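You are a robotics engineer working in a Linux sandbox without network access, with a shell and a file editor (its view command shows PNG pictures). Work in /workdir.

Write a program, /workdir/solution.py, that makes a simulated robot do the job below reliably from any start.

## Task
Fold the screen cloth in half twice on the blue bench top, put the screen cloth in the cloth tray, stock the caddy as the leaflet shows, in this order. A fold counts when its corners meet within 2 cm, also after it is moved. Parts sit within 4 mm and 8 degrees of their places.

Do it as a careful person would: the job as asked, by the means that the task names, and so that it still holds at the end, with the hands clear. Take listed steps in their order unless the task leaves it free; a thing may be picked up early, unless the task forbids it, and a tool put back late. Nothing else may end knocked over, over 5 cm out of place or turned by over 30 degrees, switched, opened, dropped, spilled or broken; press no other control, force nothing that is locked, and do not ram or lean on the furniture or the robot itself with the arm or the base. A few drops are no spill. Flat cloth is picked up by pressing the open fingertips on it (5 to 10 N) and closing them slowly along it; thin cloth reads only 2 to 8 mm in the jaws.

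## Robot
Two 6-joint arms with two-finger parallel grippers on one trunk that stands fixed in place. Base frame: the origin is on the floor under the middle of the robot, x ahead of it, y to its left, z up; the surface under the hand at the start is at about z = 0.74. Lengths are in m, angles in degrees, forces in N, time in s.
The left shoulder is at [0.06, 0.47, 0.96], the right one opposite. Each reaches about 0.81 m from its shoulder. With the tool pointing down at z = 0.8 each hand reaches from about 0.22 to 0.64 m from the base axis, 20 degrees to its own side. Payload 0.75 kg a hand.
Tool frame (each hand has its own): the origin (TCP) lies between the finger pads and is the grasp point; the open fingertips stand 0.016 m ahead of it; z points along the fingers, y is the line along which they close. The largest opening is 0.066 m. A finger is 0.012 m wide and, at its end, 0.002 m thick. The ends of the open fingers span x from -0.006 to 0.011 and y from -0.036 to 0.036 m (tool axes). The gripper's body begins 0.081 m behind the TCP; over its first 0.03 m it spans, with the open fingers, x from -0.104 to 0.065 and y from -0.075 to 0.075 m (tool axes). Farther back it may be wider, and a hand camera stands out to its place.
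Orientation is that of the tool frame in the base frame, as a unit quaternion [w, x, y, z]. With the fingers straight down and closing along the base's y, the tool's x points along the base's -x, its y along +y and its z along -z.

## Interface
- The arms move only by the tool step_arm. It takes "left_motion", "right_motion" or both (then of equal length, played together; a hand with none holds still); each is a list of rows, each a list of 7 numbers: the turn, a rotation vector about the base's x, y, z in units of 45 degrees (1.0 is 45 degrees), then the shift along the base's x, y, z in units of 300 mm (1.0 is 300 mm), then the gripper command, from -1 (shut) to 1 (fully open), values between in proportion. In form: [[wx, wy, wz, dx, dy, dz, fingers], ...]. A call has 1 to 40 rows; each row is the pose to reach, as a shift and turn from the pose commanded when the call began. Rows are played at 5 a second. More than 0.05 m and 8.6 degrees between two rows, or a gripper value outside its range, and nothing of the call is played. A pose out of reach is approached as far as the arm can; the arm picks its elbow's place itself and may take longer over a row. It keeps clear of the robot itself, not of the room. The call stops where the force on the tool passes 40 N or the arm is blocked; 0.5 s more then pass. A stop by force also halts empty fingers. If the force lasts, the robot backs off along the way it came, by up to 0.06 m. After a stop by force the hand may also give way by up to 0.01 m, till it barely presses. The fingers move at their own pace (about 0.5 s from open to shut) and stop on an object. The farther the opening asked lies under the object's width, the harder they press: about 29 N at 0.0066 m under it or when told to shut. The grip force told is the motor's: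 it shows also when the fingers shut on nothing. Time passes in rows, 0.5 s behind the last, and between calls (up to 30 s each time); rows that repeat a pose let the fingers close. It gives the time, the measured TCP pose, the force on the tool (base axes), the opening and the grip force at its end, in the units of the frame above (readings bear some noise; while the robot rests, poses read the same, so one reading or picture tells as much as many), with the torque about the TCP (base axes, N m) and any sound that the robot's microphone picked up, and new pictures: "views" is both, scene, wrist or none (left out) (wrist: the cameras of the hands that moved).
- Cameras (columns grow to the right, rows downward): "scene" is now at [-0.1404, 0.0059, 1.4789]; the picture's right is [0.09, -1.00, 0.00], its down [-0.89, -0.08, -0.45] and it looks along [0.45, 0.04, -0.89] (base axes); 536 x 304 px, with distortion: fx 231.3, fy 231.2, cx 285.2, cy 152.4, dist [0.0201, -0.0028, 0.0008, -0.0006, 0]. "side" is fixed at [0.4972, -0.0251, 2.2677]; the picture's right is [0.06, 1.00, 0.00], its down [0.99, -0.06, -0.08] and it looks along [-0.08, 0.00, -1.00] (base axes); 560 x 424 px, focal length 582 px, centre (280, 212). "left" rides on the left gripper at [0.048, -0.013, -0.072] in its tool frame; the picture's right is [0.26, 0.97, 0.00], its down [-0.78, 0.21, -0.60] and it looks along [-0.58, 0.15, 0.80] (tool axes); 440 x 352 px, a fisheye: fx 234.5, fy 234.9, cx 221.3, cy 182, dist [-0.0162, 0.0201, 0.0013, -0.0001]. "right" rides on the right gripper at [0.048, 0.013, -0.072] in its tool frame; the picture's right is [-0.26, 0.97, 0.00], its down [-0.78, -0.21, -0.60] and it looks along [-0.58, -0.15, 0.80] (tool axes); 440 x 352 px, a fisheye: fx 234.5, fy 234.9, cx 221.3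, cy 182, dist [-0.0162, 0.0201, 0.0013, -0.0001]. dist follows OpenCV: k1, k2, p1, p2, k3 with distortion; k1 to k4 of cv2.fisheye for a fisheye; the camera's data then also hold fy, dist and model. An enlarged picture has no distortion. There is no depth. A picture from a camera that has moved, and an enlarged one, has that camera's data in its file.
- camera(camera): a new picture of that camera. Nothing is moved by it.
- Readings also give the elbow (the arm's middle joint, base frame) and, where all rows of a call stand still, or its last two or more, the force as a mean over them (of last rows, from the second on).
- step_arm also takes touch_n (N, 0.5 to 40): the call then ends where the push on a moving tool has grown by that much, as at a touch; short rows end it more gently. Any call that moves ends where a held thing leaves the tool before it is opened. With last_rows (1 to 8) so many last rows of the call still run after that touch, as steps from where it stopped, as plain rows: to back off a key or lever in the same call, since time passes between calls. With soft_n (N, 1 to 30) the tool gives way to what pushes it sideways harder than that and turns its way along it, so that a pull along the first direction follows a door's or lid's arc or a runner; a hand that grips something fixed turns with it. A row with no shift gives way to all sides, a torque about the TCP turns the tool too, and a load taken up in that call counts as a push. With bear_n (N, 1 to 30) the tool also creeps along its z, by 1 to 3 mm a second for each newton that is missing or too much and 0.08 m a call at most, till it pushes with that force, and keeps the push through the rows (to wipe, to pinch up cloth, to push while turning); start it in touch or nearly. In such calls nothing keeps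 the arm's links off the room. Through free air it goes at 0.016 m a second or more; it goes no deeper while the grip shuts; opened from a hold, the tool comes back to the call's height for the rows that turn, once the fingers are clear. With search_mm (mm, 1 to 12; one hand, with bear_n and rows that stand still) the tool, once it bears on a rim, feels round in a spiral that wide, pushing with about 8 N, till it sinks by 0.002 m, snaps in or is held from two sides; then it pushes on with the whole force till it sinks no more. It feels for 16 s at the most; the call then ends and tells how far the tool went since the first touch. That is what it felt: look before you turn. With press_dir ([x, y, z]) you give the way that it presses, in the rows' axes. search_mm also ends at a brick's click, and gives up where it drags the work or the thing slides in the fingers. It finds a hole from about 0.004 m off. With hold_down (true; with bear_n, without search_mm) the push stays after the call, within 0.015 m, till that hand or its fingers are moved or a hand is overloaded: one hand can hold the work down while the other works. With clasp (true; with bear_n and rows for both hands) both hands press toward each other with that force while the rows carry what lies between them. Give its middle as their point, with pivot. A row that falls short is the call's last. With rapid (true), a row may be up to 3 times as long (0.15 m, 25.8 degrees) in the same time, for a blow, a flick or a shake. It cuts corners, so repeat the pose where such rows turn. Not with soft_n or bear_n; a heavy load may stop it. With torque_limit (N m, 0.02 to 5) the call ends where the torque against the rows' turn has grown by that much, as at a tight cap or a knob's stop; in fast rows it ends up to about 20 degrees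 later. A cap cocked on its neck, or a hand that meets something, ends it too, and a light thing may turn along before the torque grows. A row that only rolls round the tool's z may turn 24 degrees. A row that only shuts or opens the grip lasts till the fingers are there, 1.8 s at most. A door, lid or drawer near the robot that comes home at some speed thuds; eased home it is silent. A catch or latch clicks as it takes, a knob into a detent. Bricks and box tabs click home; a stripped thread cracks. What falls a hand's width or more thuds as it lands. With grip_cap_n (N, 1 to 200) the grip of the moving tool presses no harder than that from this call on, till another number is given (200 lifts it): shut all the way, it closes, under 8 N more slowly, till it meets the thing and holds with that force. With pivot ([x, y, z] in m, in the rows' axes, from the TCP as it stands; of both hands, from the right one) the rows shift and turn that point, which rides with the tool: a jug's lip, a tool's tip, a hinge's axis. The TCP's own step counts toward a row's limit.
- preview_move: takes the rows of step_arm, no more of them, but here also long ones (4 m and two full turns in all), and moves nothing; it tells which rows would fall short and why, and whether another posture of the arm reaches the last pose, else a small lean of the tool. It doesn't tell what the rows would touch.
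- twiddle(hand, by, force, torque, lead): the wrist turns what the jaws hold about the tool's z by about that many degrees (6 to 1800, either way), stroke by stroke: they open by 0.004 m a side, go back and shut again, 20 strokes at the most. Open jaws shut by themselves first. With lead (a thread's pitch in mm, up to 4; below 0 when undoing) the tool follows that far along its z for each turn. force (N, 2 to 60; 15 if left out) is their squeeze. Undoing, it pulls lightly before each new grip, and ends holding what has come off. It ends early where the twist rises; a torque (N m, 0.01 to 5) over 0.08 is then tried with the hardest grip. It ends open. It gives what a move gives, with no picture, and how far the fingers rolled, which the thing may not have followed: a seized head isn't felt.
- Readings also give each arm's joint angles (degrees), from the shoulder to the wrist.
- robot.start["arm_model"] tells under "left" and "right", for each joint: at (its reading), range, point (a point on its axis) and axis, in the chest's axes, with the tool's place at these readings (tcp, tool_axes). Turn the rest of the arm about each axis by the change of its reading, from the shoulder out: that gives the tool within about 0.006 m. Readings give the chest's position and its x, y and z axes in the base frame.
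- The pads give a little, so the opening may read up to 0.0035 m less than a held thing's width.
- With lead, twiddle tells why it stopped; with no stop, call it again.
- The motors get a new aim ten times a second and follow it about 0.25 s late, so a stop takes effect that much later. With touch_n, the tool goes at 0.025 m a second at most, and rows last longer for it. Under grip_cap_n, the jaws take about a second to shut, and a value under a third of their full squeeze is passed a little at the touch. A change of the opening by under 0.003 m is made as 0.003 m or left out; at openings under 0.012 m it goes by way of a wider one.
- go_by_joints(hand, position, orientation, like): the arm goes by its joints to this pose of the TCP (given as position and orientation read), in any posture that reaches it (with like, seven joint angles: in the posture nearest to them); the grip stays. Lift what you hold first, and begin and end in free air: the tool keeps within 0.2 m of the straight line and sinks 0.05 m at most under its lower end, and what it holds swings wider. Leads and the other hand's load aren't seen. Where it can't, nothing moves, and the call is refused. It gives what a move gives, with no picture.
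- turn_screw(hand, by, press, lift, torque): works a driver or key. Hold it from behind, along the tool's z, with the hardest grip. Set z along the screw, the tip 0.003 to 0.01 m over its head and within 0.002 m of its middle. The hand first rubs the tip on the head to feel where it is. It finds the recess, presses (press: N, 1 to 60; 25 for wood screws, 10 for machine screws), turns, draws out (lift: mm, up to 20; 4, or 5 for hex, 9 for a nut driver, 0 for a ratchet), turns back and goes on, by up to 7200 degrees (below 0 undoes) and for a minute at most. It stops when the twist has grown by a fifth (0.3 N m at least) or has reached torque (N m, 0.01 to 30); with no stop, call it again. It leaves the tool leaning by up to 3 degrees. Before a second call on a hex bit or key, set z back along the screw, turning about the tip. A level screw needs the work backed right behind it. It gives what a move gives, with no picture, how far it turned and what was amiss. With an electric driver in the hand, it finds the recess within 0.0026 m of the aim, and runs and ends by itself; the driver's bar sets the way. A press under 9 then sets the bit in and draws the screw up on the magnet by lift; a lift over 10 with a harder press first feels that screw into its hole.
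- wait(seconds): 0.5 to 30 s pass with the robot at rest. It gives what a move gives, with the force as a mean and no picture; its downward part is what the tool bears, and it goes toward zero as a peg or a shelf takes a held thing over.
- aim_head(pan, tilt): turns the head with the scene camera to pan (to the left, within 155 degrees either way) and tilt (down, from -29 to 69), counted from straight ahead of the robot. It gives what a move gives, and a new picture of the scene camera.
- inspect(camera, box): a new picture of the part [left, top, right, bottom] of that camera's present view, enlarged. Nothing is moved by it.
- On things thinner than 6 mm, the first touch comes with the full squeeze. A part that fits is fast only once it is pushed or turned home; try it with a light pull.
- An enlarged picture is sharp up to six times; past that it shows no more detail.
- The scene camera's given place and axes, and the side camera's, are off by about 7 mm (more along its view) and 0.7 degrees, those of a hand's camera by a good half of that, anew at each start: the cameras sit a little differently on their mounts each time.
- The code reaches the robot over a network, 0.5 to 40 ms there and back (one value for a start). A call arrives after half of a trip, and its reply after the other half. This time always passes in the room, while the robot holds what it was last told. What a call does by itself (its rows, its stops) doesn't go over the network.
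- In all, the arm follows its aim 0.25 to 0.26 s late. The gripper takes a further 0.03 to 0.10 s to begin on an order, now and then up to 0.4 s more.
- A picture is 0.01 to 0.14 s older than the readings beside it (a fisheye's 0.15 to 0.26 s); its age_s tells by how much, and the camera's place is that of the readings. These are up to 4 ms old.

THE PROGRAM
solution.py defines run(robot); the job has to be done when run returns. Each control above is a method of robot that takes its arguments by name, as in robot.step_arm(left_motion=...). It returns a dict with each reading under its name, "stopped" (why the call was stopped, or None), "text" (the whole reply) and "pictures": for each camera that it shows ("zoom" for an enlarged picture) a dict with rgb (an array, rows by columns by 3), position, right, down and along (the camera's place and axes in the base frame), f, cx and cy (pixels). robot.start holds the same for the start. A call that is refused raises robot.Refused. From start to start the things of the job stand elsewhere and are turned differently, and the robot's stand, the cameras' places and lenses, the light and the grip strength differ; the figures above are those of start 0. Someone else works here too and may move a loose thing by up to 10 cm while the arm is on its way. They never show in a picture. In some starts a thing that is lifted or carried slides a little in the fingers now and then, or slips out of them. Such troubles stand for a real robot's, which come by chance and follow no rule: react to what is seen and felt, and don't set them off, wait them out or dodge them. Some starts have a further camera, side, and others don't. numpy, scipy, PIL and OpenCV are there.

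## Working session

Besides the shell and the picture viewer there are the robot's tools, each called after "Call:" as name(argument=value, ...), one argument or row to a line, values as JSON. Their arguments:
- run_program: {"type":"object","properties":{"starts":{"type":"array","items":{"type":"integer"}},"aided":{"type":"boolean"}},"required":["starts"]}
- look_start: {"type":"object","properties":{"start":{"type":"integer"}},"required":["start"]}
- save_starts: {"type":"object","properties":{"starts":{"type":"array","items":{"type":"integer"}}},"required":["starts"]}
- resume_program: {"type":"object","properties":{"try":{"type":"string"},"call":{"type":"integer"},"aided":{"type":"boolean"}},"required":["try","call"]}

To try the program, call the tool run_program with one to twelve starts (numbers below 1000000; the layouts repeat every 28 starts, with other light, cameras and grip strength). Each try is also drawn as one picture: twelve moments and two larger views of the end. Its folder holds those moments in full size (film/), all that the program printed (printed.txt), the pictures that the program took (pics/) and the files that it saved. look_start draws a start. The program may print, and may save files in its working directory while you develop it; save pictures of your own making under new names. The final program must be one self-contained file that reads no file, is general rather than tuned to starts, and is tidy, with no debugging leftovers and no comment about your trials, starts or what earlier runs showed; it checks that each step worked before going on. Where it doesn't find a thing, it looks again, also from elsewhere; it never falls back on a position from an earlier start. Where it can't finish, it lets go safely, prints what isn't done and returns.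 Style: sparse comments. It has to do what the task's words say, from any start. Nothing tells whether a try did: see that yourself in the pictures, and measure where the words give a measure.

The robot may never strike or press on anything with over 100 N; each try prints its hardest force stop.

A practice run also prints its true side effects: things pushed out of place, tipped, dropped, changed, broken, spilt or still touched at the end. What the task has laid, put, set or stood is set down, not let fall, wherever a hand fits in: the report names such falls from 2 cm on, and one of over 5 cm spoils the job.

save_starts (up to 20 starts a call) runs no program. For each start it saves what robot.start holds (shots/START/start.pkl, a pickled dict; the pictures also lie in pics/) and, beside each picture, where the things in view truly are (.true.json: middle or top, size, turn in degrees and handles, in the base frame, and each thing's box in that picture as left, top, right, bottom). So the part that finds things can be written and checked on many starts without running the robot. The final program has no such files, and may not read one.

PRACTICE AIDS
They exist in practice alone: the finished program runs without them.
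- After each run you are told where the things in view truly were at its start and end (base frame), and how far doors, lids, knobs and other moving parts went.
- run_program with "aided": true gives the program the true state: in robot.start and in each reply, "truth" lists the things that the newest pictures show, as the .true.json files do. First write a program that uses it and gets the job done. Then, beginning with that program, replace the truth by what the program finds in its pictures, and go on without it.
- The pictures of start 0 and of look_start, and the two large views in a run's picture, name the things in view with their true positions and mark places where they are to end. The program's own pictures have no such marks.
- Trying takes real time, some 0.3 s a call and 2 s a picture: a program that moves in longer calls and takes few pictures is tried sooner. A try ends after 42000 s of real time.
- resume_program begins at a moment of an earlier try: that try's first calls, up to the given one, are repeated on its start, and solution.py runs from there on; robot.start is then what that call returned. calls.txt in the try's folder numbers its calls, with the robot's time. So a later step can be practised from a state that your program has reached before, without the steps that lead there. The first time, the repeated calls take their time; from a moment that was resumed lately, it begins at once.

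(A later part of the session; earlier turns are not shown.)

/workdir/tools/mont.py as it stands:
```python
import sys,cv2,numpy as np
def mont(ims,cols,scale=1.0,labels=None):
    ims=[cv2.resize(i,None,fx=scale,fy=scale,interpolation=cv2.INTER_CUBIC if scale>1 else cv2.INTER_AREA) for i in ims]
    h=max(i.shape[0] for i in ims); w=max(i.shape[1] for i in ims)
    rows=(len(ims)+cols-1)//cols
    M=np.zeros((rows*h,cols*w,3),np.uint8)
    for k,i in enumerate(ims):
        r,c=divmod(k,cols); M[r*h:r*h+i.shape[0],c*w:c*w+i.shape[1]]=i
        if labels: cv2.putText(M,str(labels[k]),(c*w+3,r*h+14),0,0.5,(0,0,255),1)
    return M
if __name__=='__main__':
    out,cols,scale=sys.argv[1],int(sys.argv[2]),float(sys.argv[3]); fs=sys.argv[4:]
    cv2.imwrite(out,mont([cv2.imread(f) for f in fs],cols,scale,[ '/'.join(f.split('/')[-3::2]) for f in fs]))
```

```bash
cd /workdir && cat exp/e92.py; echo -----; cat exp/e94.py; ls -d runs/318* runs/319* runs/320*; for d in runs/318* runs/320*; do echo == $d; cut -c1-230 $d/log.txt | head -40; done
```

```text
FROM='243'
def run(robot):
    rig,bench,start,corner=restore(robot,'hook'); L=rig.arms['left']
    line,length=middle_line(corners_in(rig,SC[0][0]))
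    pose=hanging(rig, line, 0, 0.001, length - 0.036)['left']
    go(rig, {"left": [raised(rig.pose('left'),0.06),raised(pose, 0.12)]}, {"left": 0.04})
    touch_down(rig, {"left": pose}, 0.04, 8)
    for rows in (6,2,1):
        if rig.grip({'left': 0.0}, rows=rows, rest=2, grip_cap_n=200): break
    def rep(tag):
        rig.zoom(around(line.origin,0.25)); T=rig.robot.T; c=np.array(T['screen cloth']['own_corners'])*1000
        log(tag,rig.robot.n,(line.local(tip_of(rig.pose('left')))*1000).round(1),(line.local(tip_of(rig.pose('right')))*1000).round(1),rig.gap('left'),rig.reading['left_force'],rig.reading['right_force'],'cloth',c[:,:2].round().ravel(),'caddy',np.round(np.array(T['cleaning caddy']['centre'])*1000))
    rep('pinched')
    rig.move({'left':hanging(rig,line,0,0.012,length-0.036+0.01)['left']},pace=0.012)
    save('pull',bench,line,length)
    u=np.r_[line.u,0]
    for k in range(4):
        rig.push({'left':[[0,0,0,*(u*d),0] for d in (0.005,0.01,0.015,0.02,0.02)],'right':[[0,0,0,*(-u*d),0] for d in (0.005,0.01,0.015,0.02,0.02)]}); rep('pull')
    for k in range(8):
        rig.take(rig.robot.wait(seconds=30)); rep('wait')
        if rig.gap('left')<0.001 or abs(rig.reading['left_force'][1])<8: break
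-----
FROM='243'
def run(robot):
    rig,bench,start,corner=restore(robot,'hook')
    release(rig,0.055); park(rig,*HANDS)
    scene=see_cloth(rig); line,length=middle_line(corners_in(rig,scene))
    together(rig, [hanging(rig, line, 0, 0.16, CLOTH_SIDE)], dict.fromkeys(HANDS, 0.04), rest=2)
    for hand in HANDS: match_rim(rig, rig.wrist(hand), scene) if 0 else None
    def hang(z):
        p=hanging(rig,line,0,z,length-0.036); p['right']=fingers_at(rig.arms['right'],line.xy(-(length-0.036)/2,0),z,line.angle,-14); return p
    log('clear',clearance(swept('right',[hang(0.001)['right']],0.04),[caddy_at(bench.caddy)]),line.local(corner),length/2,hang(0.001)['right'])
    together(rig, [hang(z) for z in (0.12, 0.035)], pace=0.02)
    poses=hang(0.001); touch_down(rig,poses,0.04,8)
    def rep(tag):
        v=rig.zoom(around(line.xy(-0.06),0.2)); T=rig.robot.T; c=np.array(T['screen cloth']['own_corners'])*1000
        log(tag,rig.robot.n,*[(line.local(tip_of(rig.pose(h)))*1000).round(1) for h in HANDS],rig.gap('left'),rig.gap('right'),rig.reading['left_force'],rig.reading['right_force'],'cloth',c[:,:2].round().ravel(),'caddy',np.round(np.array(T['cleaning caddy']['centre'])*1000)[:2],T['cleaning caddy']['yaw'])
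    rep('down'); rig.wrist('right')
    save('down',bench,line,length)
    for rows in (6,2,1):
        if rig.grip({'left': 0.0}, rows=rows, rest=2, grip_cap_n=20): break
    rig.press({'right':poses['right']},7)
    steps=[[0,0,0,*at(line.v*(0.004+0.019*p),0),0.04*(1-p)] for p in np.r_[0,0,np.linspace(0.1,1,10),1,1]]
    if not rig.push({'right':steps},grip_cap_n=20): rig.grip({'right':0.0},rest=2)
    rep('closed'); rig.wrist('right')
    rig.move({h:raised(rig.pose(h),0.004) for h in HANDS},pace=0.002)
    rep('up')
    save('held',bench,line,length)
    p0={h:rig.pose(h) for h in HANDS}
    for k in range(1,13):
        rig.move({h:p0[h]+[*line.u*(0.003*k-0.004*(h=='left')),0,0,0,0] for h in HANDS},pace=0.002)
        rig.take(rig.robot.wait(seconds=5))
        rep('pull%d'%k)
    rig.wrist('right')
runs/318_start473
runs/319_start473
runs/320_start473
== runs/318_start473
pinched 7 [129.4  -0.1] [-191.1  -72. ] 0.0025 [-6.8, 4.2, 9.0] [3.4, 3.6, 4.9] cloth [ 306.  177.  287. -122.  586. -121.  565.  176.] caddy [ 483. -249.  754.]
SAVE pull 9
pull 11 [147.4   2.2] [-193.1  -69.2] 0.0025 [13.2, -16.4, -5.3] [22.3, 23.6, -0.5] cloth [ 303.  187.  294. -110.  580. -113.  561.  179.] caddy [ 481. -251.  754.]
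MOVED call 12 cleaning caddy [0.481, -0.251, 0.754] [0.474, -0.256, 0.754]
pull 13 [151.8   5.4] [-198.3  -61.3] 0.0025 [12.6, -26.1, -6.4] [18.9, 30.8, -0.5] cloth [ 303.  188.  297. -108.  569. -116.  551.  178.] caddy [ 474. -256.  754.]
STOP call 14 stopped in row 5 (right hand): the force on the tool passed its limit at 40 N (the readings are from after the stop); the commanded pose is now the measured one
pull 15 [147.7  11.3] [-196.8  -55.3] 0.0025 [-7.1, -0.1, -1.0] [-12.9, -5.1, -0.8] cloth [ 306.  190.  296. -108.  563. -116.  543.  178.] caddy [ 469. -254.  754.]
pull 17 [154.  15.] [-196.9  -52.5] 0.0025 [12.6, -26.2, -6.6] [18.3, 24.3, -1.5] cloth [ 302.  191.  297. -107.  560. -113.  541.  179.] caddy [ 467. -253.  754.]
MOVED call 18 cleaning caddy [0.467, -0.253, 0.754] [0.468, -0.263, 0.754]
wait 19 [174.7   8.9] [-207.6  -52.2] 0.0025 [1.6, -2.0, -2.6] [1.0, 9.1, 0.4] cloth [297. 206. 308. -92. 527. -98. 555. 197.] caddy [ 468. -263.  754.]
== runs/320_start473
clear 0.005271295697803019 [-0.1408 -0.0193] 0.14719009000605057 [  0.4367  -0.0993   0.757   90.4012 -14.      -0.    ]
down 11 [129.8  -1. ] [-131.3   -1.5] 0.0403 0.0403 [1.4, -0.4, 17.1] [10.3, 11.7, 10.8] cloth [ 287.  172.  288. -126.  586. -121.  584.  168.] caddy [ 483. -249.] 74.0
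SAVE down 13
closed 20 [128.6  -0.7] [-135.5    7.3] 0.0047 0.0031 [-1.2, -1.0, 16.7] [21.3, 14.9, 10.1] cloth [ 305.  169.  303. -130.  564. -133.  567.  164.] caddy [ 476. -249.] 78.0
up 23 [129.4  -0. ] [-136.     5.9] 0.0025 0.0025 [4.6, -4.4, -6.7] [11.5, 10.3, -8.0] cloth [ 306.  169.  303. -130.  564. -133.  567.  163.] caddy [ 476. -249.] 78.0
SAVE held 24
pull1 27 [127.4   0.1] [-132.8    3.9] 0.0025 0.0022 [-8.4, 6.7, 2.8] [-7.4, -11.1, 1.7] cloth [ 306.  169.  303. -130.  564. -133.  567.  163.] caddy [ 476. -249.] 78.0
pull2 30 [130.3  -0.2] [-130.1    3.2] 0.0025 0.0022 [9.1, -8.3, -4.9] [-7.1, -11.1, 3.0] cloth [ 305.  169.  303. -129.  563. -133.  568.  164.] caddy [ 476. -249.] 78.0
pull3 33 [135.   -1.1] [-128.9    3.9] 0.0025 0.0022 [8.3, -8.2, -6.0] [-5.1, -8.9, 2.0] cloth [ 304.  172.  303. -126.  563. -131.  571.  165.] caddy [ 476. -249.] 78.0
pull4 36 [136.6   0.2] [-127.4    3.4] 0.0025 0.0022 [7.5, -6.9, -5.2] [-5.7, -12.1, 2.6] cloth [ 304.  173.  304. -125.  563. -129.  570.  167.] caddy [ 476. -249.] 78.0
pull5 39 [141.7   1.5] [-124.8    2.4] 0.0025 0.0022 [-1.0, -0.5, 3.1] [-6.3, -13.3, 3.1] cloth [ 302.  176.  305. -122.  563. -125.  568.  170.] caddy [ 476. -249.] 78.0
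pull6 42 [142.3  -0.8] [-123.4    1.8] 0.0025 0.0022 [6.0, -6.8, -4.8] [-7.0, -15.5, 2.8] cloth [ 303.  178.  305. -120.  563. -125.  568.  170.] caddy [ 476. -249.] 78.0
pull7 45 [144.9   0.2] [-121.2    0.6] 0.0025 0.0022 [11.6, -11.6, -6.0] [-7.2, -16.9, 3.2] cloth [ 303.  179.  306. -119.  563. -123.  568.  171.] caddy [ 476. -249.] 78.0
pull8 48 [149.5   0.8] [-116.9    0.8] 0.0025 0.0022 [7.8, -8.7, -5.3] [-0.2, -8.5, 2.5] cloth [ 302.  183.  307. -115.  562. -119.  566.  175.] caddy [ 475. -246.] 78.0
pull9 51 [151.7   1.3] [-114.1    2.6] 0.0025 0.0022 [-3.4, 0.7, 2.8] [-6.3, -16.6, 2.0] cloth [ 302.  185.  307. -112.  561. -117.  566.  177.] caddy [ 474. -244.] 78.0
pull10 54 [154.9  -0.6] [-110.6    2.4] 0.0025 0.0022 [8.8, -8.2, -5.3] [-7.4, -18.6, 2.9] cloth [ 304.  190.  305. -108.  559. -116.  567.  179.] caddy [ 473. -242.] 78.0
pull11 57 [159.   -0.8] [-97.5  13.2] 0.0025 0.0022 [7.9, -7.9, -4.8] [-4.8, -5.6, 2.5] cloth [ 305.  197.  301.  -99.  553. -112.  568.  183.] caddy [ 472. -240.] 78.0
pull12 60 [163.7  -0.1] [-93.3  10.9] 0.0025 0.0022 [5.8, -5.0, -1.7] [-9.7, -11.4, 2.7] cloth [ 304.  202.  299.  -96.  551. -109.  569.  186.] caddy [ 472. -240.] 78.0
```

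```bash
cd /workdir && cat exp/h1.py; cat src/b_rig.py
```

```text
RIG=[None]; KEEP={}; NK=[0]
def keep(tag,v,**k):
    cv2.imwrite('s_%s.png'%tag,v.rgb[...,::-1].astype(np.uint8)); d=dict(v.__dict__); d['rgb']=v.rgb.astype(np.uint8); d['likeness']={}
    pickle.dump(dict(view=d,truth=dict(RIG[0].robot.T),**k),open('k_%s.pkl'%tag,'wb'))
_w=Rig.wrist; _z=Rig.zoom
def _wr(self,h,box=None):
    v=_w(self,h,box); keep('%03d%s'%(self.robot.n,h[0]),v); return v
def _zo(self,p):
    v=_z(self,p); keep('%03dz'%self.robot.n,v); return v
Rig.wrist=_wr; Rig.zoom=_zo
mm=lambda a:' '.join('(%s)'%' '.join('%.0f'%(1000*v) for v in r) for r in a)
SC=[None]
def world(rig):
    """truth -> calibrated frame, by the spread cloth"""
    v,T=SC[0]; C=corners_in(rig,v); C=np.array([C[norm(C-t).argmin()] for t in T]); ang,sh=rigid_fit(T,C)
    return lambda xy: spun(np.array(xy)[...,:2],ang)+sh
_sc=see_cloth
def see_cloth(rig):
    v=_sc(rig)
    if rig.robot.T['screen cloth']['lies_open']>0.95 or SC[0] is None: SC[0]=v,tc(rig)[:,:2]
    return v
def fmt(a): return ' '.join('%.1f'%x if isinstance(x,float) else str(np.round(x,1)) if isinstance(x,np.ndarray) else str(x) for x in a)
def true_off(rig,p):
    t=rig.robot.T[p.name]; C=rig.robot.T['cleaning caddy']; return 'true %s z%.0f t%d'%(((t['centre'][:2]-spun(p.hole,C['yaw'])-C['centre'][:2])*1000).round(1),(t['foot_top_z'][0]-CADDY_TOP)*1000,t['tilt'])
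def note(tag,*a):
    rig=RIG[0]; T=rig.robot.T; n='#%d'%rig.robot.n
    if tag=='tray': t=a[0].tray; log('N tray',n,t and ((t.origin-world(rig)(T['cloth tray inside']['top']))*1000).round(),a[0].edge)
    elif tag=='parts':
        to=world(rig); log('N parts',n,'caddy %.2f'%a[1],((a[0].caddy[:2]-to(T['cleaning caddy']['centre']))*1000).round(),' '.join('%.2f/%.0f'%(e,1000*norm(xy[:2]-to(T[p.name]['centre']))) for p,(xy,e) in a[2].items()))
    elif tag=='cloth':
        f=a[0]; rig.zoom(around(f.xy(0.0),0.2)); t=T['screen cloth']; Q=tc(rig)[[3,0,1,2]]; L=np.c_[f.local(world(rig)(Q)),Q[:,2]-0.741]
        ex=[(np.array([np.nan if y is None else y for y in x])*1000) if isinstance(x,(list,np.ndarray)) else x for x in a[2:]]
        if a[1] in('f1','take','far'): txt=mm([L[1]-L[0],L[2]-L[3]])+' c3,c2 '+mm(L[[0,3],:2])
        else: txt=mm(L[1:]-L[0])+' max %.0f top %.0f c3 '%(1000*norm(Q[:,None]-Q).max(),t['top_z']*1000-740)+mm(L[:1])
        log('C',a[1],n,txt,fmt(ex))
    elif tag=='hang':
        f=a[0]; rig.zoom(around(f.xy(0.0),0.2)); Q=tc(rig)[[3,0,1,2]]; log('N hang',n,mm(np.c_[f.local(world(rig)(Q)),Q[:,2]-0.741]))
    elif tag=='save': save(*a)
    elif tag=='look': rig.wrist(a[0])
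    elif tag=='FAILED': log('FAILED',n,*a)
    elif a and isinstance(a[0],Part): log('P',tag,n,fmt([('%.2f'%x if isinstance(x,float) else x) for x in a[1:]]),true_off(rig,a[0]) if tag in('over','left','trouble','slid','held') else '')
    else: log('N',tag,n,fmt(a))
_run=run
BN=[None]; _bi=Bench.__init__
def _binit(self,rig): _bi(self,rig); BN[0]=self
Bench.__init__=_binit
_ri=Rig.__init__
def _init(self,robot): _ri(self,robot); RIG[0]=self
Rig.__init__=_init
def run(robot):
    _run(Spy(robot)); rig=RIG[0]; rig.aim_head(0,50); rig.zoom(area((0.2,-0.6),(0.7,0.6))); T=rig.robot.T; Q=tc(rig); tr=T['cloth tray inside']['top']
    log('R cloth max %.0f xy %.0f off %s'%(1000*norm(Q[:,None]-Q).max(),1000*norm((Q[:,None]-Q)[...,:2]).max(),mm([np.array(T['screen cloth']['centre'])-tr])),'| parts',*['ok' if norm(T[p.name]['centre'][:2]-spun(p.hole,T['cleaning caddy']['yaw'])-T['cleaning caddy']['centre'][:2])<0.004 and T[p.name]['tilt']<8 and abs(T[p.name]['foot_top_z'][0]-0.745)<0.003 else true_off(rig,p) for p in PARTS])
def plain(o):
    if isinstance(o,Part): return ('Part',o.name)
    if isinstance(o,(View,Frame,Arm)): return (type(o).__name__,{k:({} if k=='likeness' else v) for k,v in o.__dict__.items()})
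    return ('raw',o)
def unplain(o):
    if o[0]=='Part': return [p for p in PARTS if p.name==o[1]][0]
    if o[0]=='raw': return o[1]
    x=globals()[o[0]].__new__(globals()[o[0]]); x.__dict__.update(o[1]); return x
def save(tag,b,*more):
    rig=RIG[0]; b=b or BN[0]; rig.grip({'left':rig.arms['left'].order}); log('SAVE',tag,rig.robot.n)
    pickle.dump(dict(x=rig.calibration.x,arms={h:plain(a) for h,a in rig.arms.items()},whole=plain(rig.whole),head=rig.head,reading={k:v for k,v in rig.reading.items() if k!='pictures'},T=rig.robot.T,sc=(plain(SC[0][0]),SC[0][1]),
      parts={p.name:f for p,f in b.parts.items()},seated=[p.name for p in b.seated],caddy=b.caddy,tray=plain(b.tray),edge=b.edge,more=[plain(m) for m in more]),open('state_%s.pkl'%tag,'wb'))
def restore(robot,tag):
    import glob
    d=pickle.load(open(sorted(glob.glob('/workdir/runs/%s_start%d/state_%s.pkl'%(globals().get('FROM','*'),START,tag)))[0],'rb')); rig=RIG[0]=Rig.__new__(Rig); rig.robot=Spy(robot); rig.robot.T=d['T']
    rig.arms={h:unplain(a) for h,a in d['arms'].items()}; rig.calibration=Calibration(rig.arms); rig.calibration.x=d['x']; rig.calibration.solve(0); rig.whole=unplain(d['whole']); rig.head=d['head']; rig.reading=d['reading']; SC[0]=unplain(d['sc'][0]),d['sc'][1]
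    b=Bench(rig); P={p.name:p for p in PARTS}; b.parts={P[n]:f for n,f in d['parts'].items()}; b.seated=[P[n] for n in d['seated']]; b.caddy=d['caddy']; b.tray=unplain(d['tray']); b.edge=d['edge']
    return rig,b,*[unplain(m) for m in d['more']]
class Arm:
    JOINTS = [0, 1, 3, 4, 5, 6]
    REACH = 0.592
    SAG = np.radians([0, -3.0, -1.27, -2.0, -0.95, 0])
    STICK = np.radians([[0.18, 0.33, 0.21, 0.16, 0.23, 0.21], [0, 1.82, 0.84, 0, 0, 0]])

    def __init__(self, start, hand):
        model, chest = start["arm_model"][hand], np.array(start["chest position"])
        self.home = np.radians(model["at"])[self.JOINTS]
        self.range = np.radians(model["range"])[self.JOINTS] + [0.025, -0.025]
        self.points = np.array(model["point"])[self.JOINTS] + chest
        self.dirs = unit(np.array(model["axis"])[self.JOINTS])
        self.tcp = np.array(model["tcp"]) + chest
        self.tool = Rotation.from_matrix(np.array(model["tool_axes"]).T).as_matrix()
        self.shoulder = self.points[1].copy()
        self.hand_length = norm(self.tcp - self.points[4])
        self.aim, self.doubt = None, 0.0
        self.order = float(np.clip(start[hand + "_finger_gap"], 0, FULL_GAP))

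    def chain(self, q):
        R, t, points, dirs = np.eye(3), np.zeros(3), [], []
        for point, axis, angle in zip(self.points, self.dirs, q - self.home):
            points.append(R @ point + t)
            dirs.append(R @ axis)
            Q = turn(dirs[-1] * angle)
            R, t = Q @ R, Q @ (t - points[-1]) + points[-1]
        return R @ self.tcp + t, R @ self.tool, np.array(points), np.array(dirs)

    def forward(self, q):
        return self.chain(q)[:2]

    def inverse(self, p, R, q, reach=REACH + 0.012):
        wrist = p - R[:, 2] * self.hand_length - self.points[1]
        p = p - unit(wrist) * max(0.0, norm(wrist) - reach)
        for _ in range(40):
            here, now, points, dirs = self.chain(q)
            miss = np.r_[p - here, turn_of(R @ now.T)]
            if np.abs(miss).max() < 2e-5:
                break
            J = np.c_[np.cross(dirs, here - points), dirs].T
            step = np.linalg.solve(J.T @ J + 1e-6 * np.eye(6), J.T @ miss)
            q = q + step / max(1.0, np.abs(step).max() / 0.3)
        return q

    def band(self, q):
        """A joint rests while its aim leads it by its sag, give or take its friction; both grow with the lever."""
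        tcp, _, points, dirs = self.chain(q)
        lever = (np.cross(UP, np.array([tcp, points[4], points[4], tcp, tcp, tcp]) - points) * dirs).sum(1)
        return self.SAG * lever, self.STICK[0] + self.STICK[1] * np.abs(lever)

    def aimed(self, q):
        return self.inverse(*self.aim, q)

    def guess_aim(self, q, sagged):
        self.aim, self.doubt = self.forward(q + sagged * self.band(q)[0]), 4.0

    def learn_aim(self, q, expected):
        """Corrects the reckoned aim by how far the joints are from where they should have come to rest."""
        limit = np.radians(0.4 + self.doubt)
        gain = self.doubt / (self.doubt + 1)
        self.aim = self.forward(self.aimed(q) + gain * np.clip(q - expected, -limit, limit))
        self.doubt = gain + 0.03

    def stretch(self, pose):
        return norm(pose[:3] - axes(pose)[:, 2] * self.hand_length - self.shoulder)

    def outward(self, xy):
        return bearing(np.asarray(xy)[..., :2] - self.shoulder[:2])

    def unwound(self, pose):
        """The same pose, its heading counted the way that the wrist can roll to it."""
        pose = np.array(pose, float)
        out = self.outward(pose)
        pose[3] = out + wrap(pose[3] - out)
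        return pose


class Calibration:
    """Errors of the scene camera, the joints and the hand cameras, fitted to all that was seen."""
    SPAN = {"scene": slice(0, 6), "left": slice(6, 21), "right": slice(21, 36)}
    HAND_SPREAD = np.r_[[0.005] * 3, np.radians([0.4] * 3 + [1.5, 1, 1, 3, 3, 2]), [0.008] * 3]
    SPREAD = np.r_[[0.009] * 3, np.radians([0.7] * 3), HAND_SPREAD, HAND_SPREAD]

    def __init__(self, arms):
        self.arms, self.x, self.terms = arms, np.zeros(36), []

    def joint_error(self, hand, x=None):
        x = (self.x if x is None else x)[self.SPAN[hand]]
        arm = self.arms[hand]
        return x[6:12], x[12:] + arm.tcp - arm.forward(arm.home + x[6:12])[0]

    def carried(self, hand, q, p, R, x=None):
        """Where something truly is that the readings at joints q put at p, R."""
        offset, shift = self.joint_error(hand, x)
        (a, A), (b, B) = self.arms[hand].forward(q), self.arms[hand].forward(q + offset)
        return B @ A.T @ (p - a) + b + shift, B @ A.T @ R

    def mounted(self, view, x):
        (p, R), error = view.given, x[self.SPAN[view.owner]]
        return p + R @ error[:3], R @ turn(error[3:6])

    def camera(self, view, x):
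        p, R = self.mounted(view, x)
        return (p, R) if view.owner == "scene" else self.carried(view.owner, view.q, p, R, x)

    def place(self, view):
        view.p, view.R = self.camera(view, self.x)
        if view.owner != "scene":
            view.tool = self.carried(view.owner, view.q, *view.read_tool)
        return view

    def add_tips(self, view, tips, pixels):
        p, R = view.read_tool
        points, rays = p + tips @ R.T, view.rays(pixels)

        def miss(x):
            c, C = self.mounted(view, x)
            return np.cross(unit((points - c) @ C), rays)[:, :2].ravel() / 0.004
        self.terms.append(((view.owner,), miss))

    def add_shared(self, view, pixels, scene, scene_pixels, z, spread, across=None):
        """Points on a level that both views show; with across, only that direction is known."""
        rays, scene_rays = view.rays(pixels), scene.rays(scene_pixels)

        def miss(x):
            d = meet_level(*self.camera(view, x), rays, z) - meet_level(*self.camera(scene, x), scene_rays, z)
            return (d.ravel() if across is None else (d * across).sum(1)) / spread
        self.terms.append(((view.owner, "scene"), miss))

    def solve(self, rounds=4):
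        for _ in range(rounds):
            H, g = np.eye(36), self.x / self.SPREAD
            for owners, miss in self.terms:
                r = miss(self.x)
                J = np.zeros((len(r), 36))
                for i in np.concatenate([np.arange(36)[self.SPAN[o]] for o in owners]):
                    x = self.x.copy()
                    x[i] += 1e-3 * self.SPREAD[i]
                    J[:, i] = (miss(x) - r) / 1e-3
                w = 1 / (1 + (r / 1.5) ** 2)
                H, g = H + J.T @ (J * w[:, None]), g + J.T @ (r * w)
            self.x = self.x - np.linalg.solve(H, g) * self.SPREAD
        for hand, arm in self.arms.items():
            arm.shoulder = arm.points[1] + self.joint_error(hand)[1]


class Rig:
    """The robot in calibrated poses, with the sag and friction of its joints made up for."""

    def __init__(self, robot):
        self.robot, self.reading = robot, dict(robot.start)
        self.arms = {hand: Arm(robot.start, hand) for hand in HANDS}
        self.calibration = Calibration(self.arms)
        self.whole, self.head = View(robot.start["pictures"]["scene"], "scene"), None
        for hand, arm in self.arms.items():
            arm.guess_aim(self.joints(hand), 0.8)

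    def take(self, reply):
        self.reading.update(reply)
        return reply

    def read_tool(self, hand):
        w, x, y, z = self.reading[hand + "_orientation"]
        return np.array(self.reading[hand + "_position"]), Rotation.from_quat([x, y, z, w]).as_matrix()

    def joints(self, hand):
        rough = np.radians(self.reading[hand + "_joint angles"])[Arm.JOINTS]
        return self.arms[hand].inverse(*self.read_tool(hand), rough)

    def pose(self, hand):
        true = self.calibration.carried(hand, self.joints(hand), *self.read_tool(hand))
        return self.arms[hand].unwound(pose_of(*true))

    def gap(self, hand):
        return self.reading[hand + "_finger_gap"]

    def aim_head(self, pan, tilt):
        if self.head != (pan, tilt):
            self.head = pan, tilt
            self.whole = View(self.take(self.robot.aim_head(pan=pan, tilt=tilt))["pictures"]["scene"], "scene")

    def scene(self):
        self.whole = View(self.robot.camera(camera="scene")["pictures"]["scene"], "scene")
        return self.calibration.place(self.whole)

    def zoom(self, points):
        """An enlarged scene picture that holds these points."""
        pixels = self.calibration.place(self.whole).pixel(np.reshape(points, (-1, 3)))
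        size = self.whole.size
        half = size / 2 * np.clip(((np.ptp(pixels, axis=0) + 6) / size).max(), 1 / 6, 1)
        middle = np.clip((pixels.min(0) + pixels.max(0)) / 2, half, size - half)
        box = [int(v) for v in np.r_[middle - half, middle + half]]
        return self.calibration.place(View(self.robot.inspect(camera="scene", box=box)["pictures"]["zoom"], "scene"))

    def wrist(self, hand, box=None):
        if box is None:
            view = View(self.robot.camera(camera=hand)["pictures"][hand], hand)
        else:
            view = View(self.robot.inspect(camera=hand, box=[int(v) for v in box])["pictures"]["zoom"], hand)
        view.q, view.read_tool, view.gap = self.joints(hand), self.read_tool(hand), self.gap(hand)
        return self.calibration.place(view)

    def send(self, steps, **options):
        """Plays rows of turn (radians), shift and opening, keeping track of the aims; False if they were cut short."""
        motions = {hand + "_motion": np.c_[rows[:, :3] / (np.pi / 4), rows[:, 3:6] / 0.3,
                                           np.clip(2 * rows[:, 6] / FULL_GAP - 1, -1, 1)].tolist() for hand, rows in steps.items()}
        reply = self.take(self.robot.step_arm(**motions, **options))
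        short = "approached as far as" in reply["text"]
        for hand, arm in self.arms.items():
            if hand in steps:
                last = steps[hand][-1]
                arm.aim, arm.order = (arm.aim[0] + last[3:6], turn(last[:3]) @ arm.aim[1]), last[6]
            if reply["stopped"] or short and hand in steps:
                arm.guess_aim(self.joints(hand), 0 if reply["stopped"] else 1)
        return not (reply["stopped"] or short)

    def move(self, paths, gaps=None, pace=0.03, rest=1, **options):
        """Leads each hand through its poses, all in step; False if the way was cut short."""
        paths = {h: np.array([self.pose(h)] + [self.arms[h].unwound(p) for p in np.reshape(path, (-1, 6))])
                 for h, path in paths.items()}
        spans = np.max([[norm(np.diff(p[:, :3], axis=0)), norm(np.diff(p[:, 3:], axis=0)) * 0.005] for p in paths.values()], axis=0)
        counts = (np.maximum(spans[0] / pace, spans[1] / 0.0275)).astype(int) + 1
        marks = np.concatenate([k + np.linspace(0, 1, n + 1)[1:] for k, n in enumerate(counts)])
        ease = [0.45, 0.13] if spans[:, -1].max() / counts[-1] > 0.009 else []
        marks = np.r_[marks[:-1], marks[-1] - np.array(ease + [0] * (rest + 1)) / counts[-1]]
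        for hand, gap in (gaps or {}).items():
            self.arms[hand].order = gap
        for part in np.array_split(marks, (len(marks) + 39) // 40):
            steps, expected = {}, {}
            for hand, path in paths.items():
                poses = np.array([np.interp(part, np.arange(len(path)), column) for column in path.T]).T
                steps[hand], expected[hand] = self.rows(hand, poses)
            if not self.send(steps, **options):
                return False
        for hand, q in expected.items():
            self.arms[hand].learn_aim(self.joints(hand), q)
        return True

    def rows(self, hand, poses):
        """Rows that bring the hand to these poses, and the joint angles that they should end in."""
        arm, q, rows = self.arms[hand], self.joints(hand), []
        offset, shift = self.calibration.joint_error(hand)
        sag, friction = arm.band(q)
        lead, expected, step = arm.aimed(q) - q - sag, q, np.zeros(6)
        for pose in poses:
            q_next = np.clip(arm.inverse(pose[:3] - shift, axes(pose), q + offset, Arm.REACH + 0.003) - offset, *arm.range.T)
            sag, friction = arm.band(q_next)
            lead, q = np.clip(lead + 30 * (q_next - q), -friction, friction), q_next
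            expected = np.clip(expected, q + lead - friction, q + lead + friction)
            p, R = arm.forward(q + sag + lead)
            change = np.r_[turn_of(R @ arm.aim[1].T @ turn(step[:3]).T), p - arm.aim[0] - step[3:]]
            change /= max(1.0, norm(change[:3]) / np.radians(8.4), norm(change[3:]) / 0.049)
            step = np.r_[turn_of(turn(change[:3]) @ turn(step[:3])), step[3:] + change[3:]]
            rows.append([*step, arm.order])
        return np.array(rows), expected

    def push(self, steps, **options):
        """Plain rows of turn (degrees), shift and opening, which keep whatever the hand bears on."""
        return self.send({hand: np.reshape(rows, (-1, 7)) * np.r_[[np.pi / 180] * 3, [1] * 4] for hand, rows in steps.items()}, **options)

    def press(self, goals, force):
        """Lowers hands that are on their way down till they bear on what lies under them; True if all do.

        The push comes from the shoulder alone, so that the fingers do not creep.
        """
        free = {hand: np.clip(self.reading[hand + "_force"][2], 2, 7) for hand in goals}
        for _ in range(12):
            steps = {}
            for hand, goal in goals.items():
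                pose, load = self.pose(hand), self.reading[hand + "_force"][2] - free[hand]
                if load < force - 1.5:
                    fall, lever = np.clip(pose[2] - goal[2], 0, 0.006) * (load < 2), pose[:3] - self.arms[hand].shoulder
                    swing = np.cross(UP, lever) / (lever[:2] @ lever[:2]) * min((force - load) / STIFFNESS * 0.8, 0.006 - fall)
                    level = np.clip(np.degrees(turn_of(axes(goal) @ axes(pose).T)) * [0.5, 0.5, 0], -0.5, 0.5)
                    steps[hand] = [*level + np.degrees(swing), *np.cross(swing, lever) - fall * UP, self.arms[hand].order]
            if not steps or not self.push(steps):
                return not steps
        return False

    def grip(self, gaps, rows=1, rest=0, **options):
        steps = {hand: np.r_[np.linspace(self.arms[hand].order, gap, rows + 1)[1:], [gap] * rest] for hand, gap in gaps.items()}
        return self.send({hand: np.c_[np.zeros((len(step), 6)), step] for hand, step in steps.items()}, **options)
```

```bash
cd /workdir && for d in runs/297_start* runs/300_start* runs/311_start*; do echo -n "$(basename $d) "; grep -E "^N (hang|near)|^C f1" $d/log.txt | head -3 | cut -c1-70 | tr '\n' '|'; echo; done; ls runs/321_start613 | head -80 | tr '\n' ' '
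```

```text
297_start506 N hang #53 (146 -12 45) (150 -11 43) (-147 16 45) (-145 -4 39)|C f1 #59 (4 9 0) (2 6 2) c3,c2 (151 55) (-146 63) [-145.8   69.8] [156|N near #63 [-145.9   68.3] -10.0|
297_start532 N hang #65 (140 -7 40) (143 -4 39) (-152 12 47) (-151 5 41)|C f1 #71 (5 7 1) (3 9 2) c3,c2 (146 59) (-151 61) [-150.7   70.4] [152|N near #75 [-150.9   69.4] -9.4|
297_start551 N hang #53 (143 -10 42) (146 -6 41) (-152 14 50) (-150 -1 40)|C f1 #59 (5 3 2) (3 3 1) c3,c2 (147 64) (-150 70) [-149.8   73.3] [154|N near #63 [-149.7   71.8] -5.1|
297_start552 N hang #50 (140 -11 40) (143 -8 39) (-151 14 44) (-151 5 37)|C f1 #56 (4 5 1) (2 3 2) c3,c2 (146 61) (-151 67) [-150.4   71.7] [151|N near #60 [-150.1   70.2] -3.5|
297_start555 N hang #69 (138 -11 40) (142 -10 39) (-154 17 50) (-152 9 41)|C f1 #75 (5 6 1) (4 6 2) c3,c2 (145 64) (-154 64) [-152.6   71.9] [150|N near #79 [-153.5   70.4] -10.3|
297_start556 N hang #50 (145 3 41) (150 4 40) (-146 16 42) (-147 7 34)|C f1 #56 (5 8 1) (4 7 2) c3,c2 (145 65) (-153 62) [-152.4   70.1] [151|N near #60 [-152.8   68.9] -10.5|
297_start558 N hang #52 (143 -2 41) (148 2 40) (-149 11 48) (-148 3 41)|C f1 #58 (4 3 2) (4 6 2) c3,c2 (148 61) (-151 61) [-149.4   66.8] [154|N near #62 [-149.7   66.1] -7.4|
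297_start559 N hang #51 (144 -1 40) (147 -0 39) (-149 20 44) (-149 8 35)|C f1 #57 (4 8 1) (2 1 2) c3,c2 (148 61) (-150 68) [-150.    70.9] [151|N near #61 [-149.5   69.5] -3.9|
297_start560 N hang #64 (139 -9 39) (142 -7 38) (-150 15 52) (-151 10 43)|C f1 #70 (4 7 1) (3 5 2) c3,c2 (147 62) (-151 64) [-151.1   71.4] [153|N near #74 [-151.3   70.1] -7.2|
297_start561 N hang #53 (143 -16 42) (147 -14 41) (-148 12 41) (-147 -3 32)|C f1 #59 (3 4 2) (2 2 2) c3,c2 (146 62) (-152 69) [-151.4   71.6] [151|N near #63 [-151.5   70.1] -4.3|
297_start563 N hang #50 (145 5 45) (150 6 44) (-148 17 43) (-148 6 35)|C f1 #56 (6 4 2) (3 2 2) c3,c2 (150 60) (-146 69) [-146.9   71.6] [156|N near #60 [-147.    70.1] -3.9|
297_start564 N hang #79 (143 -7 39) (147 -1 38) (-152 14 48) (-150 7 40)|C f1 #85 (4 7 0) (3 5 2) c3,c2 (151 58) (-147 66) [-147.7   71.6] [156|N near #89 [-147.3   70.1] -7.1|
300_start575 N hang #50 (143 4 41) (148 7 40) (-149 15 50) (-148 9 45)|C f1 #56 (6 6 2) (5 9 2) c3,c2 (145 60) (-153 59) [-151.5   68.8] [152|N near #60 [-151.3   67.8] -13.0|
300_start577 N hang #54 (144 -11 42) (146 -10 41) (-147 19 41) (-145 6 35)|C f1 #60 (4 4 2) (3 4 2) c3,c2 (148 65) (-150 67) [-148.5   71.9] [153|N near #64 [-148.8   70.4] -8.5|
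300_start579 N hang #51 (141 -4 39) (145 4 38) (-152 12 50) (-152 3 40)|C f1 #57 (5 7 1) (3 6 2) c3,c2 (144 62) (-153 63) [-152.6   69.9] [150|N near #61 [-152.5   68.4] -10.0|
300_start587 N hang #51 (142 -15 40) (147 -12 39) (-148 13 46) (-148 -6 39)|C f1 #57 (3 6 1) (2 3 2) c3,c2 (147 64) (-150 65) [-149.8   70.2] [151|N near #61 [-150.4   69.1] -6.2|
311_start524 N hang #48 (141 -16 41) (147 -10 39) (-149 11 44) (-148 2 35)|C f1 #54 (4 7 1) (3 2 2) c3,c2 (146 67) (-151 67) [-149.7   72.5] [152|N near #58 [-150.5   71.5] -5.9|
311_start537 N hang #69 (147 -9 43) (150 -8 43) (-147 10 43) (-147 -5 37)|C f1 #75 (4 3 2) (3 2 2) c3,c2 (155 50) (-142 67) [-141.7   68.2] [160|N near #79 [-142.2   67.3] -3.0|
311_start548 N hang #52 (141 -10 40) (145 -9 40) (-152 14 51) (-151 0 42)|C f1 #58 (5 3 2) (3 2 1) c3,c2 (147 60) (-150 65) [-149.    68.4] [153|N near #62 [-148.3   66.9] -5.1|
311_start553 N hang #95 (144 -14 43) (147 -10 41) (-151 8 43) (-147 -10 35)|C f1 #101 (3 10 0) (1 4 2) c3,c2 (147 55) (-151 63) [-149.   68.] [150|N near #105 [-148.6   68.9] -4.5|
311_start577 N hang #51 (146 -13 41) (151 -10 41) (-146 20 37) (-146 -2 32)|C f1 #57 (4 3 2) (3 2 2) c3,c2 (149 65) (-149 69) [-148.    71.8] [154|N near #61 [-148.1   70.3] -7.8|
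311_start579 N hang #50 (140 -9 37) (143 -7 37) (-154 12 50) (-153 0 41)|C f1 #56 (4 3 2) (2 4 0) c3,c2 (144 64) (-154 63) [-152.9   67.7] [150|N near #60 [-153.3   66.2] -8.3|
311_start587 N hang #53 (142 -13 40) (145 -12 39) (-149 19 54) (-149 -1 48)|C f1 #59 (3 6 1) (1 3 1) c3,c2 (151 59) (-147 65) [-146.2   69.6] [155|N near #63 [-146.8   68.1] -5.5|
311_start593 N hang #69 (146 -12 47) (149 -9 45) (-148 10 47) (-147 -2 39)|C f1 #75 (5 6 1) (4 4 0) c3,c2 (152 50) (-146 64) [-144.9   68.9] [157|N near #79 [-145.3   68.3] -6.2|
311_start594 N hang #69 (142 -7 41) (142 -2 39) (-150 15 56) (-148 7 45)|C f1 #75 (3 10 -1) (3 5 2) c3,c2 (148 56) (-150 64) [-148.7   70.8] [1|N near #79 [-148.5   69.3] -7.4|
311_start597 N hang #51 (142 -8 41) (146 -3 39) (-148 16 51) (-147 7 43)|C f1 #57 (4 6 1) (4 6 2) c3,c2 (150 60) (-149 63) [-146.8   70.8] [155|N near #61 [-147.4   69.6] -8.5|
311_start599 N hang #52 (141 -11 41) (145 -4 40) (-152 13 49) (-151 2 41)|C f1 #58 (2 7 1) (1 3 1) c3,c2 (145 65) (-153 66) [-151.5   70.2] [148|N near #62 [-152.5   68.7] -5.0|
311_start600 N hang #51 (141 -1 40) (145 0 39) (-150 20 51) (-151 15 42)|C f1 #57 (5 6 2) (4 7 2) c3,c2 (145 62) (-153 62) [-153.2   69.1] [151|N near #61 [-153.8   67.6] -8.7|
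calls.txt film film.png k_004z.pkl k_006r.pkl k_008r.pkl k_010r.pkl k_012r.pkl k_014z.pkl k_016z.pkl k_018l.pkl k_020l.pkl k_022l.pkl k_024l.pkl k_026z.pkl k_027z.pkl k_029z.pkl k_031r.pkl k_034z.pkl k_036z.pkl k_037l.pkl k_038r.pkl k_040z.pkl k_051r.pkl k_054r.pkl k_057r.pkl k_060r.pkl k_063r.pkl k_066r.pkl k_069r.pkl k_072r.pkl k_075r.pkl k_078r.pkl k_081r.pkl k_084r.pkl k_087r.pkl k_090r.pkl k_093r.pkl k_096z.pkl k_101z.pkl k_102z.pkl k_105l.pkl k_111l.pkl k_113z.pkl k_119l.pkl k_120z.pkl k_122l.pkl k_123z.pkl k_126z.pkl k_130r.pkl k_135z.pkl k_143z.pkl k_145l.pkl k_146l.pkl k_147z.pkl k_154z.pkl k_156l.pkl k_157l.pkl k_158z.pkl k_161z.pkl k_163z.pkl k_166l.pkl k_171l.pkl k_172z.pkl k_174z.pkl k_177z.pkl k_181z.pkl k_183z.pkl k_186l.pkl k_187l.pkl k_189l.pkl k_190l.pkl k_191z.pkl k_199z.pkl k_201l.pkl k_202l.pkl k_203z.pkl k_211z.pkl k_212l.pkl k_213z.pkl 
```

```bash
cd /workdir && python3 tools/mont.py v/m1.png 4 1.0 runs/321_start193/s_051r.png runs/321_start193/s_060r.png runs/321_start193/s_069r.png runs/321_start193/s_111r.png runs/321_start501/s_053r.png runs/321_start501/s_071r.png runs/321_start501/s_077r.png runs/321_start501/s_083r.png runs/321_start613/s_051r.png runs/321_start613/s_072r.png runs/321_start613/s_090r.png runs/321_start613/s_093r.png
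```

```text
(no output)
```

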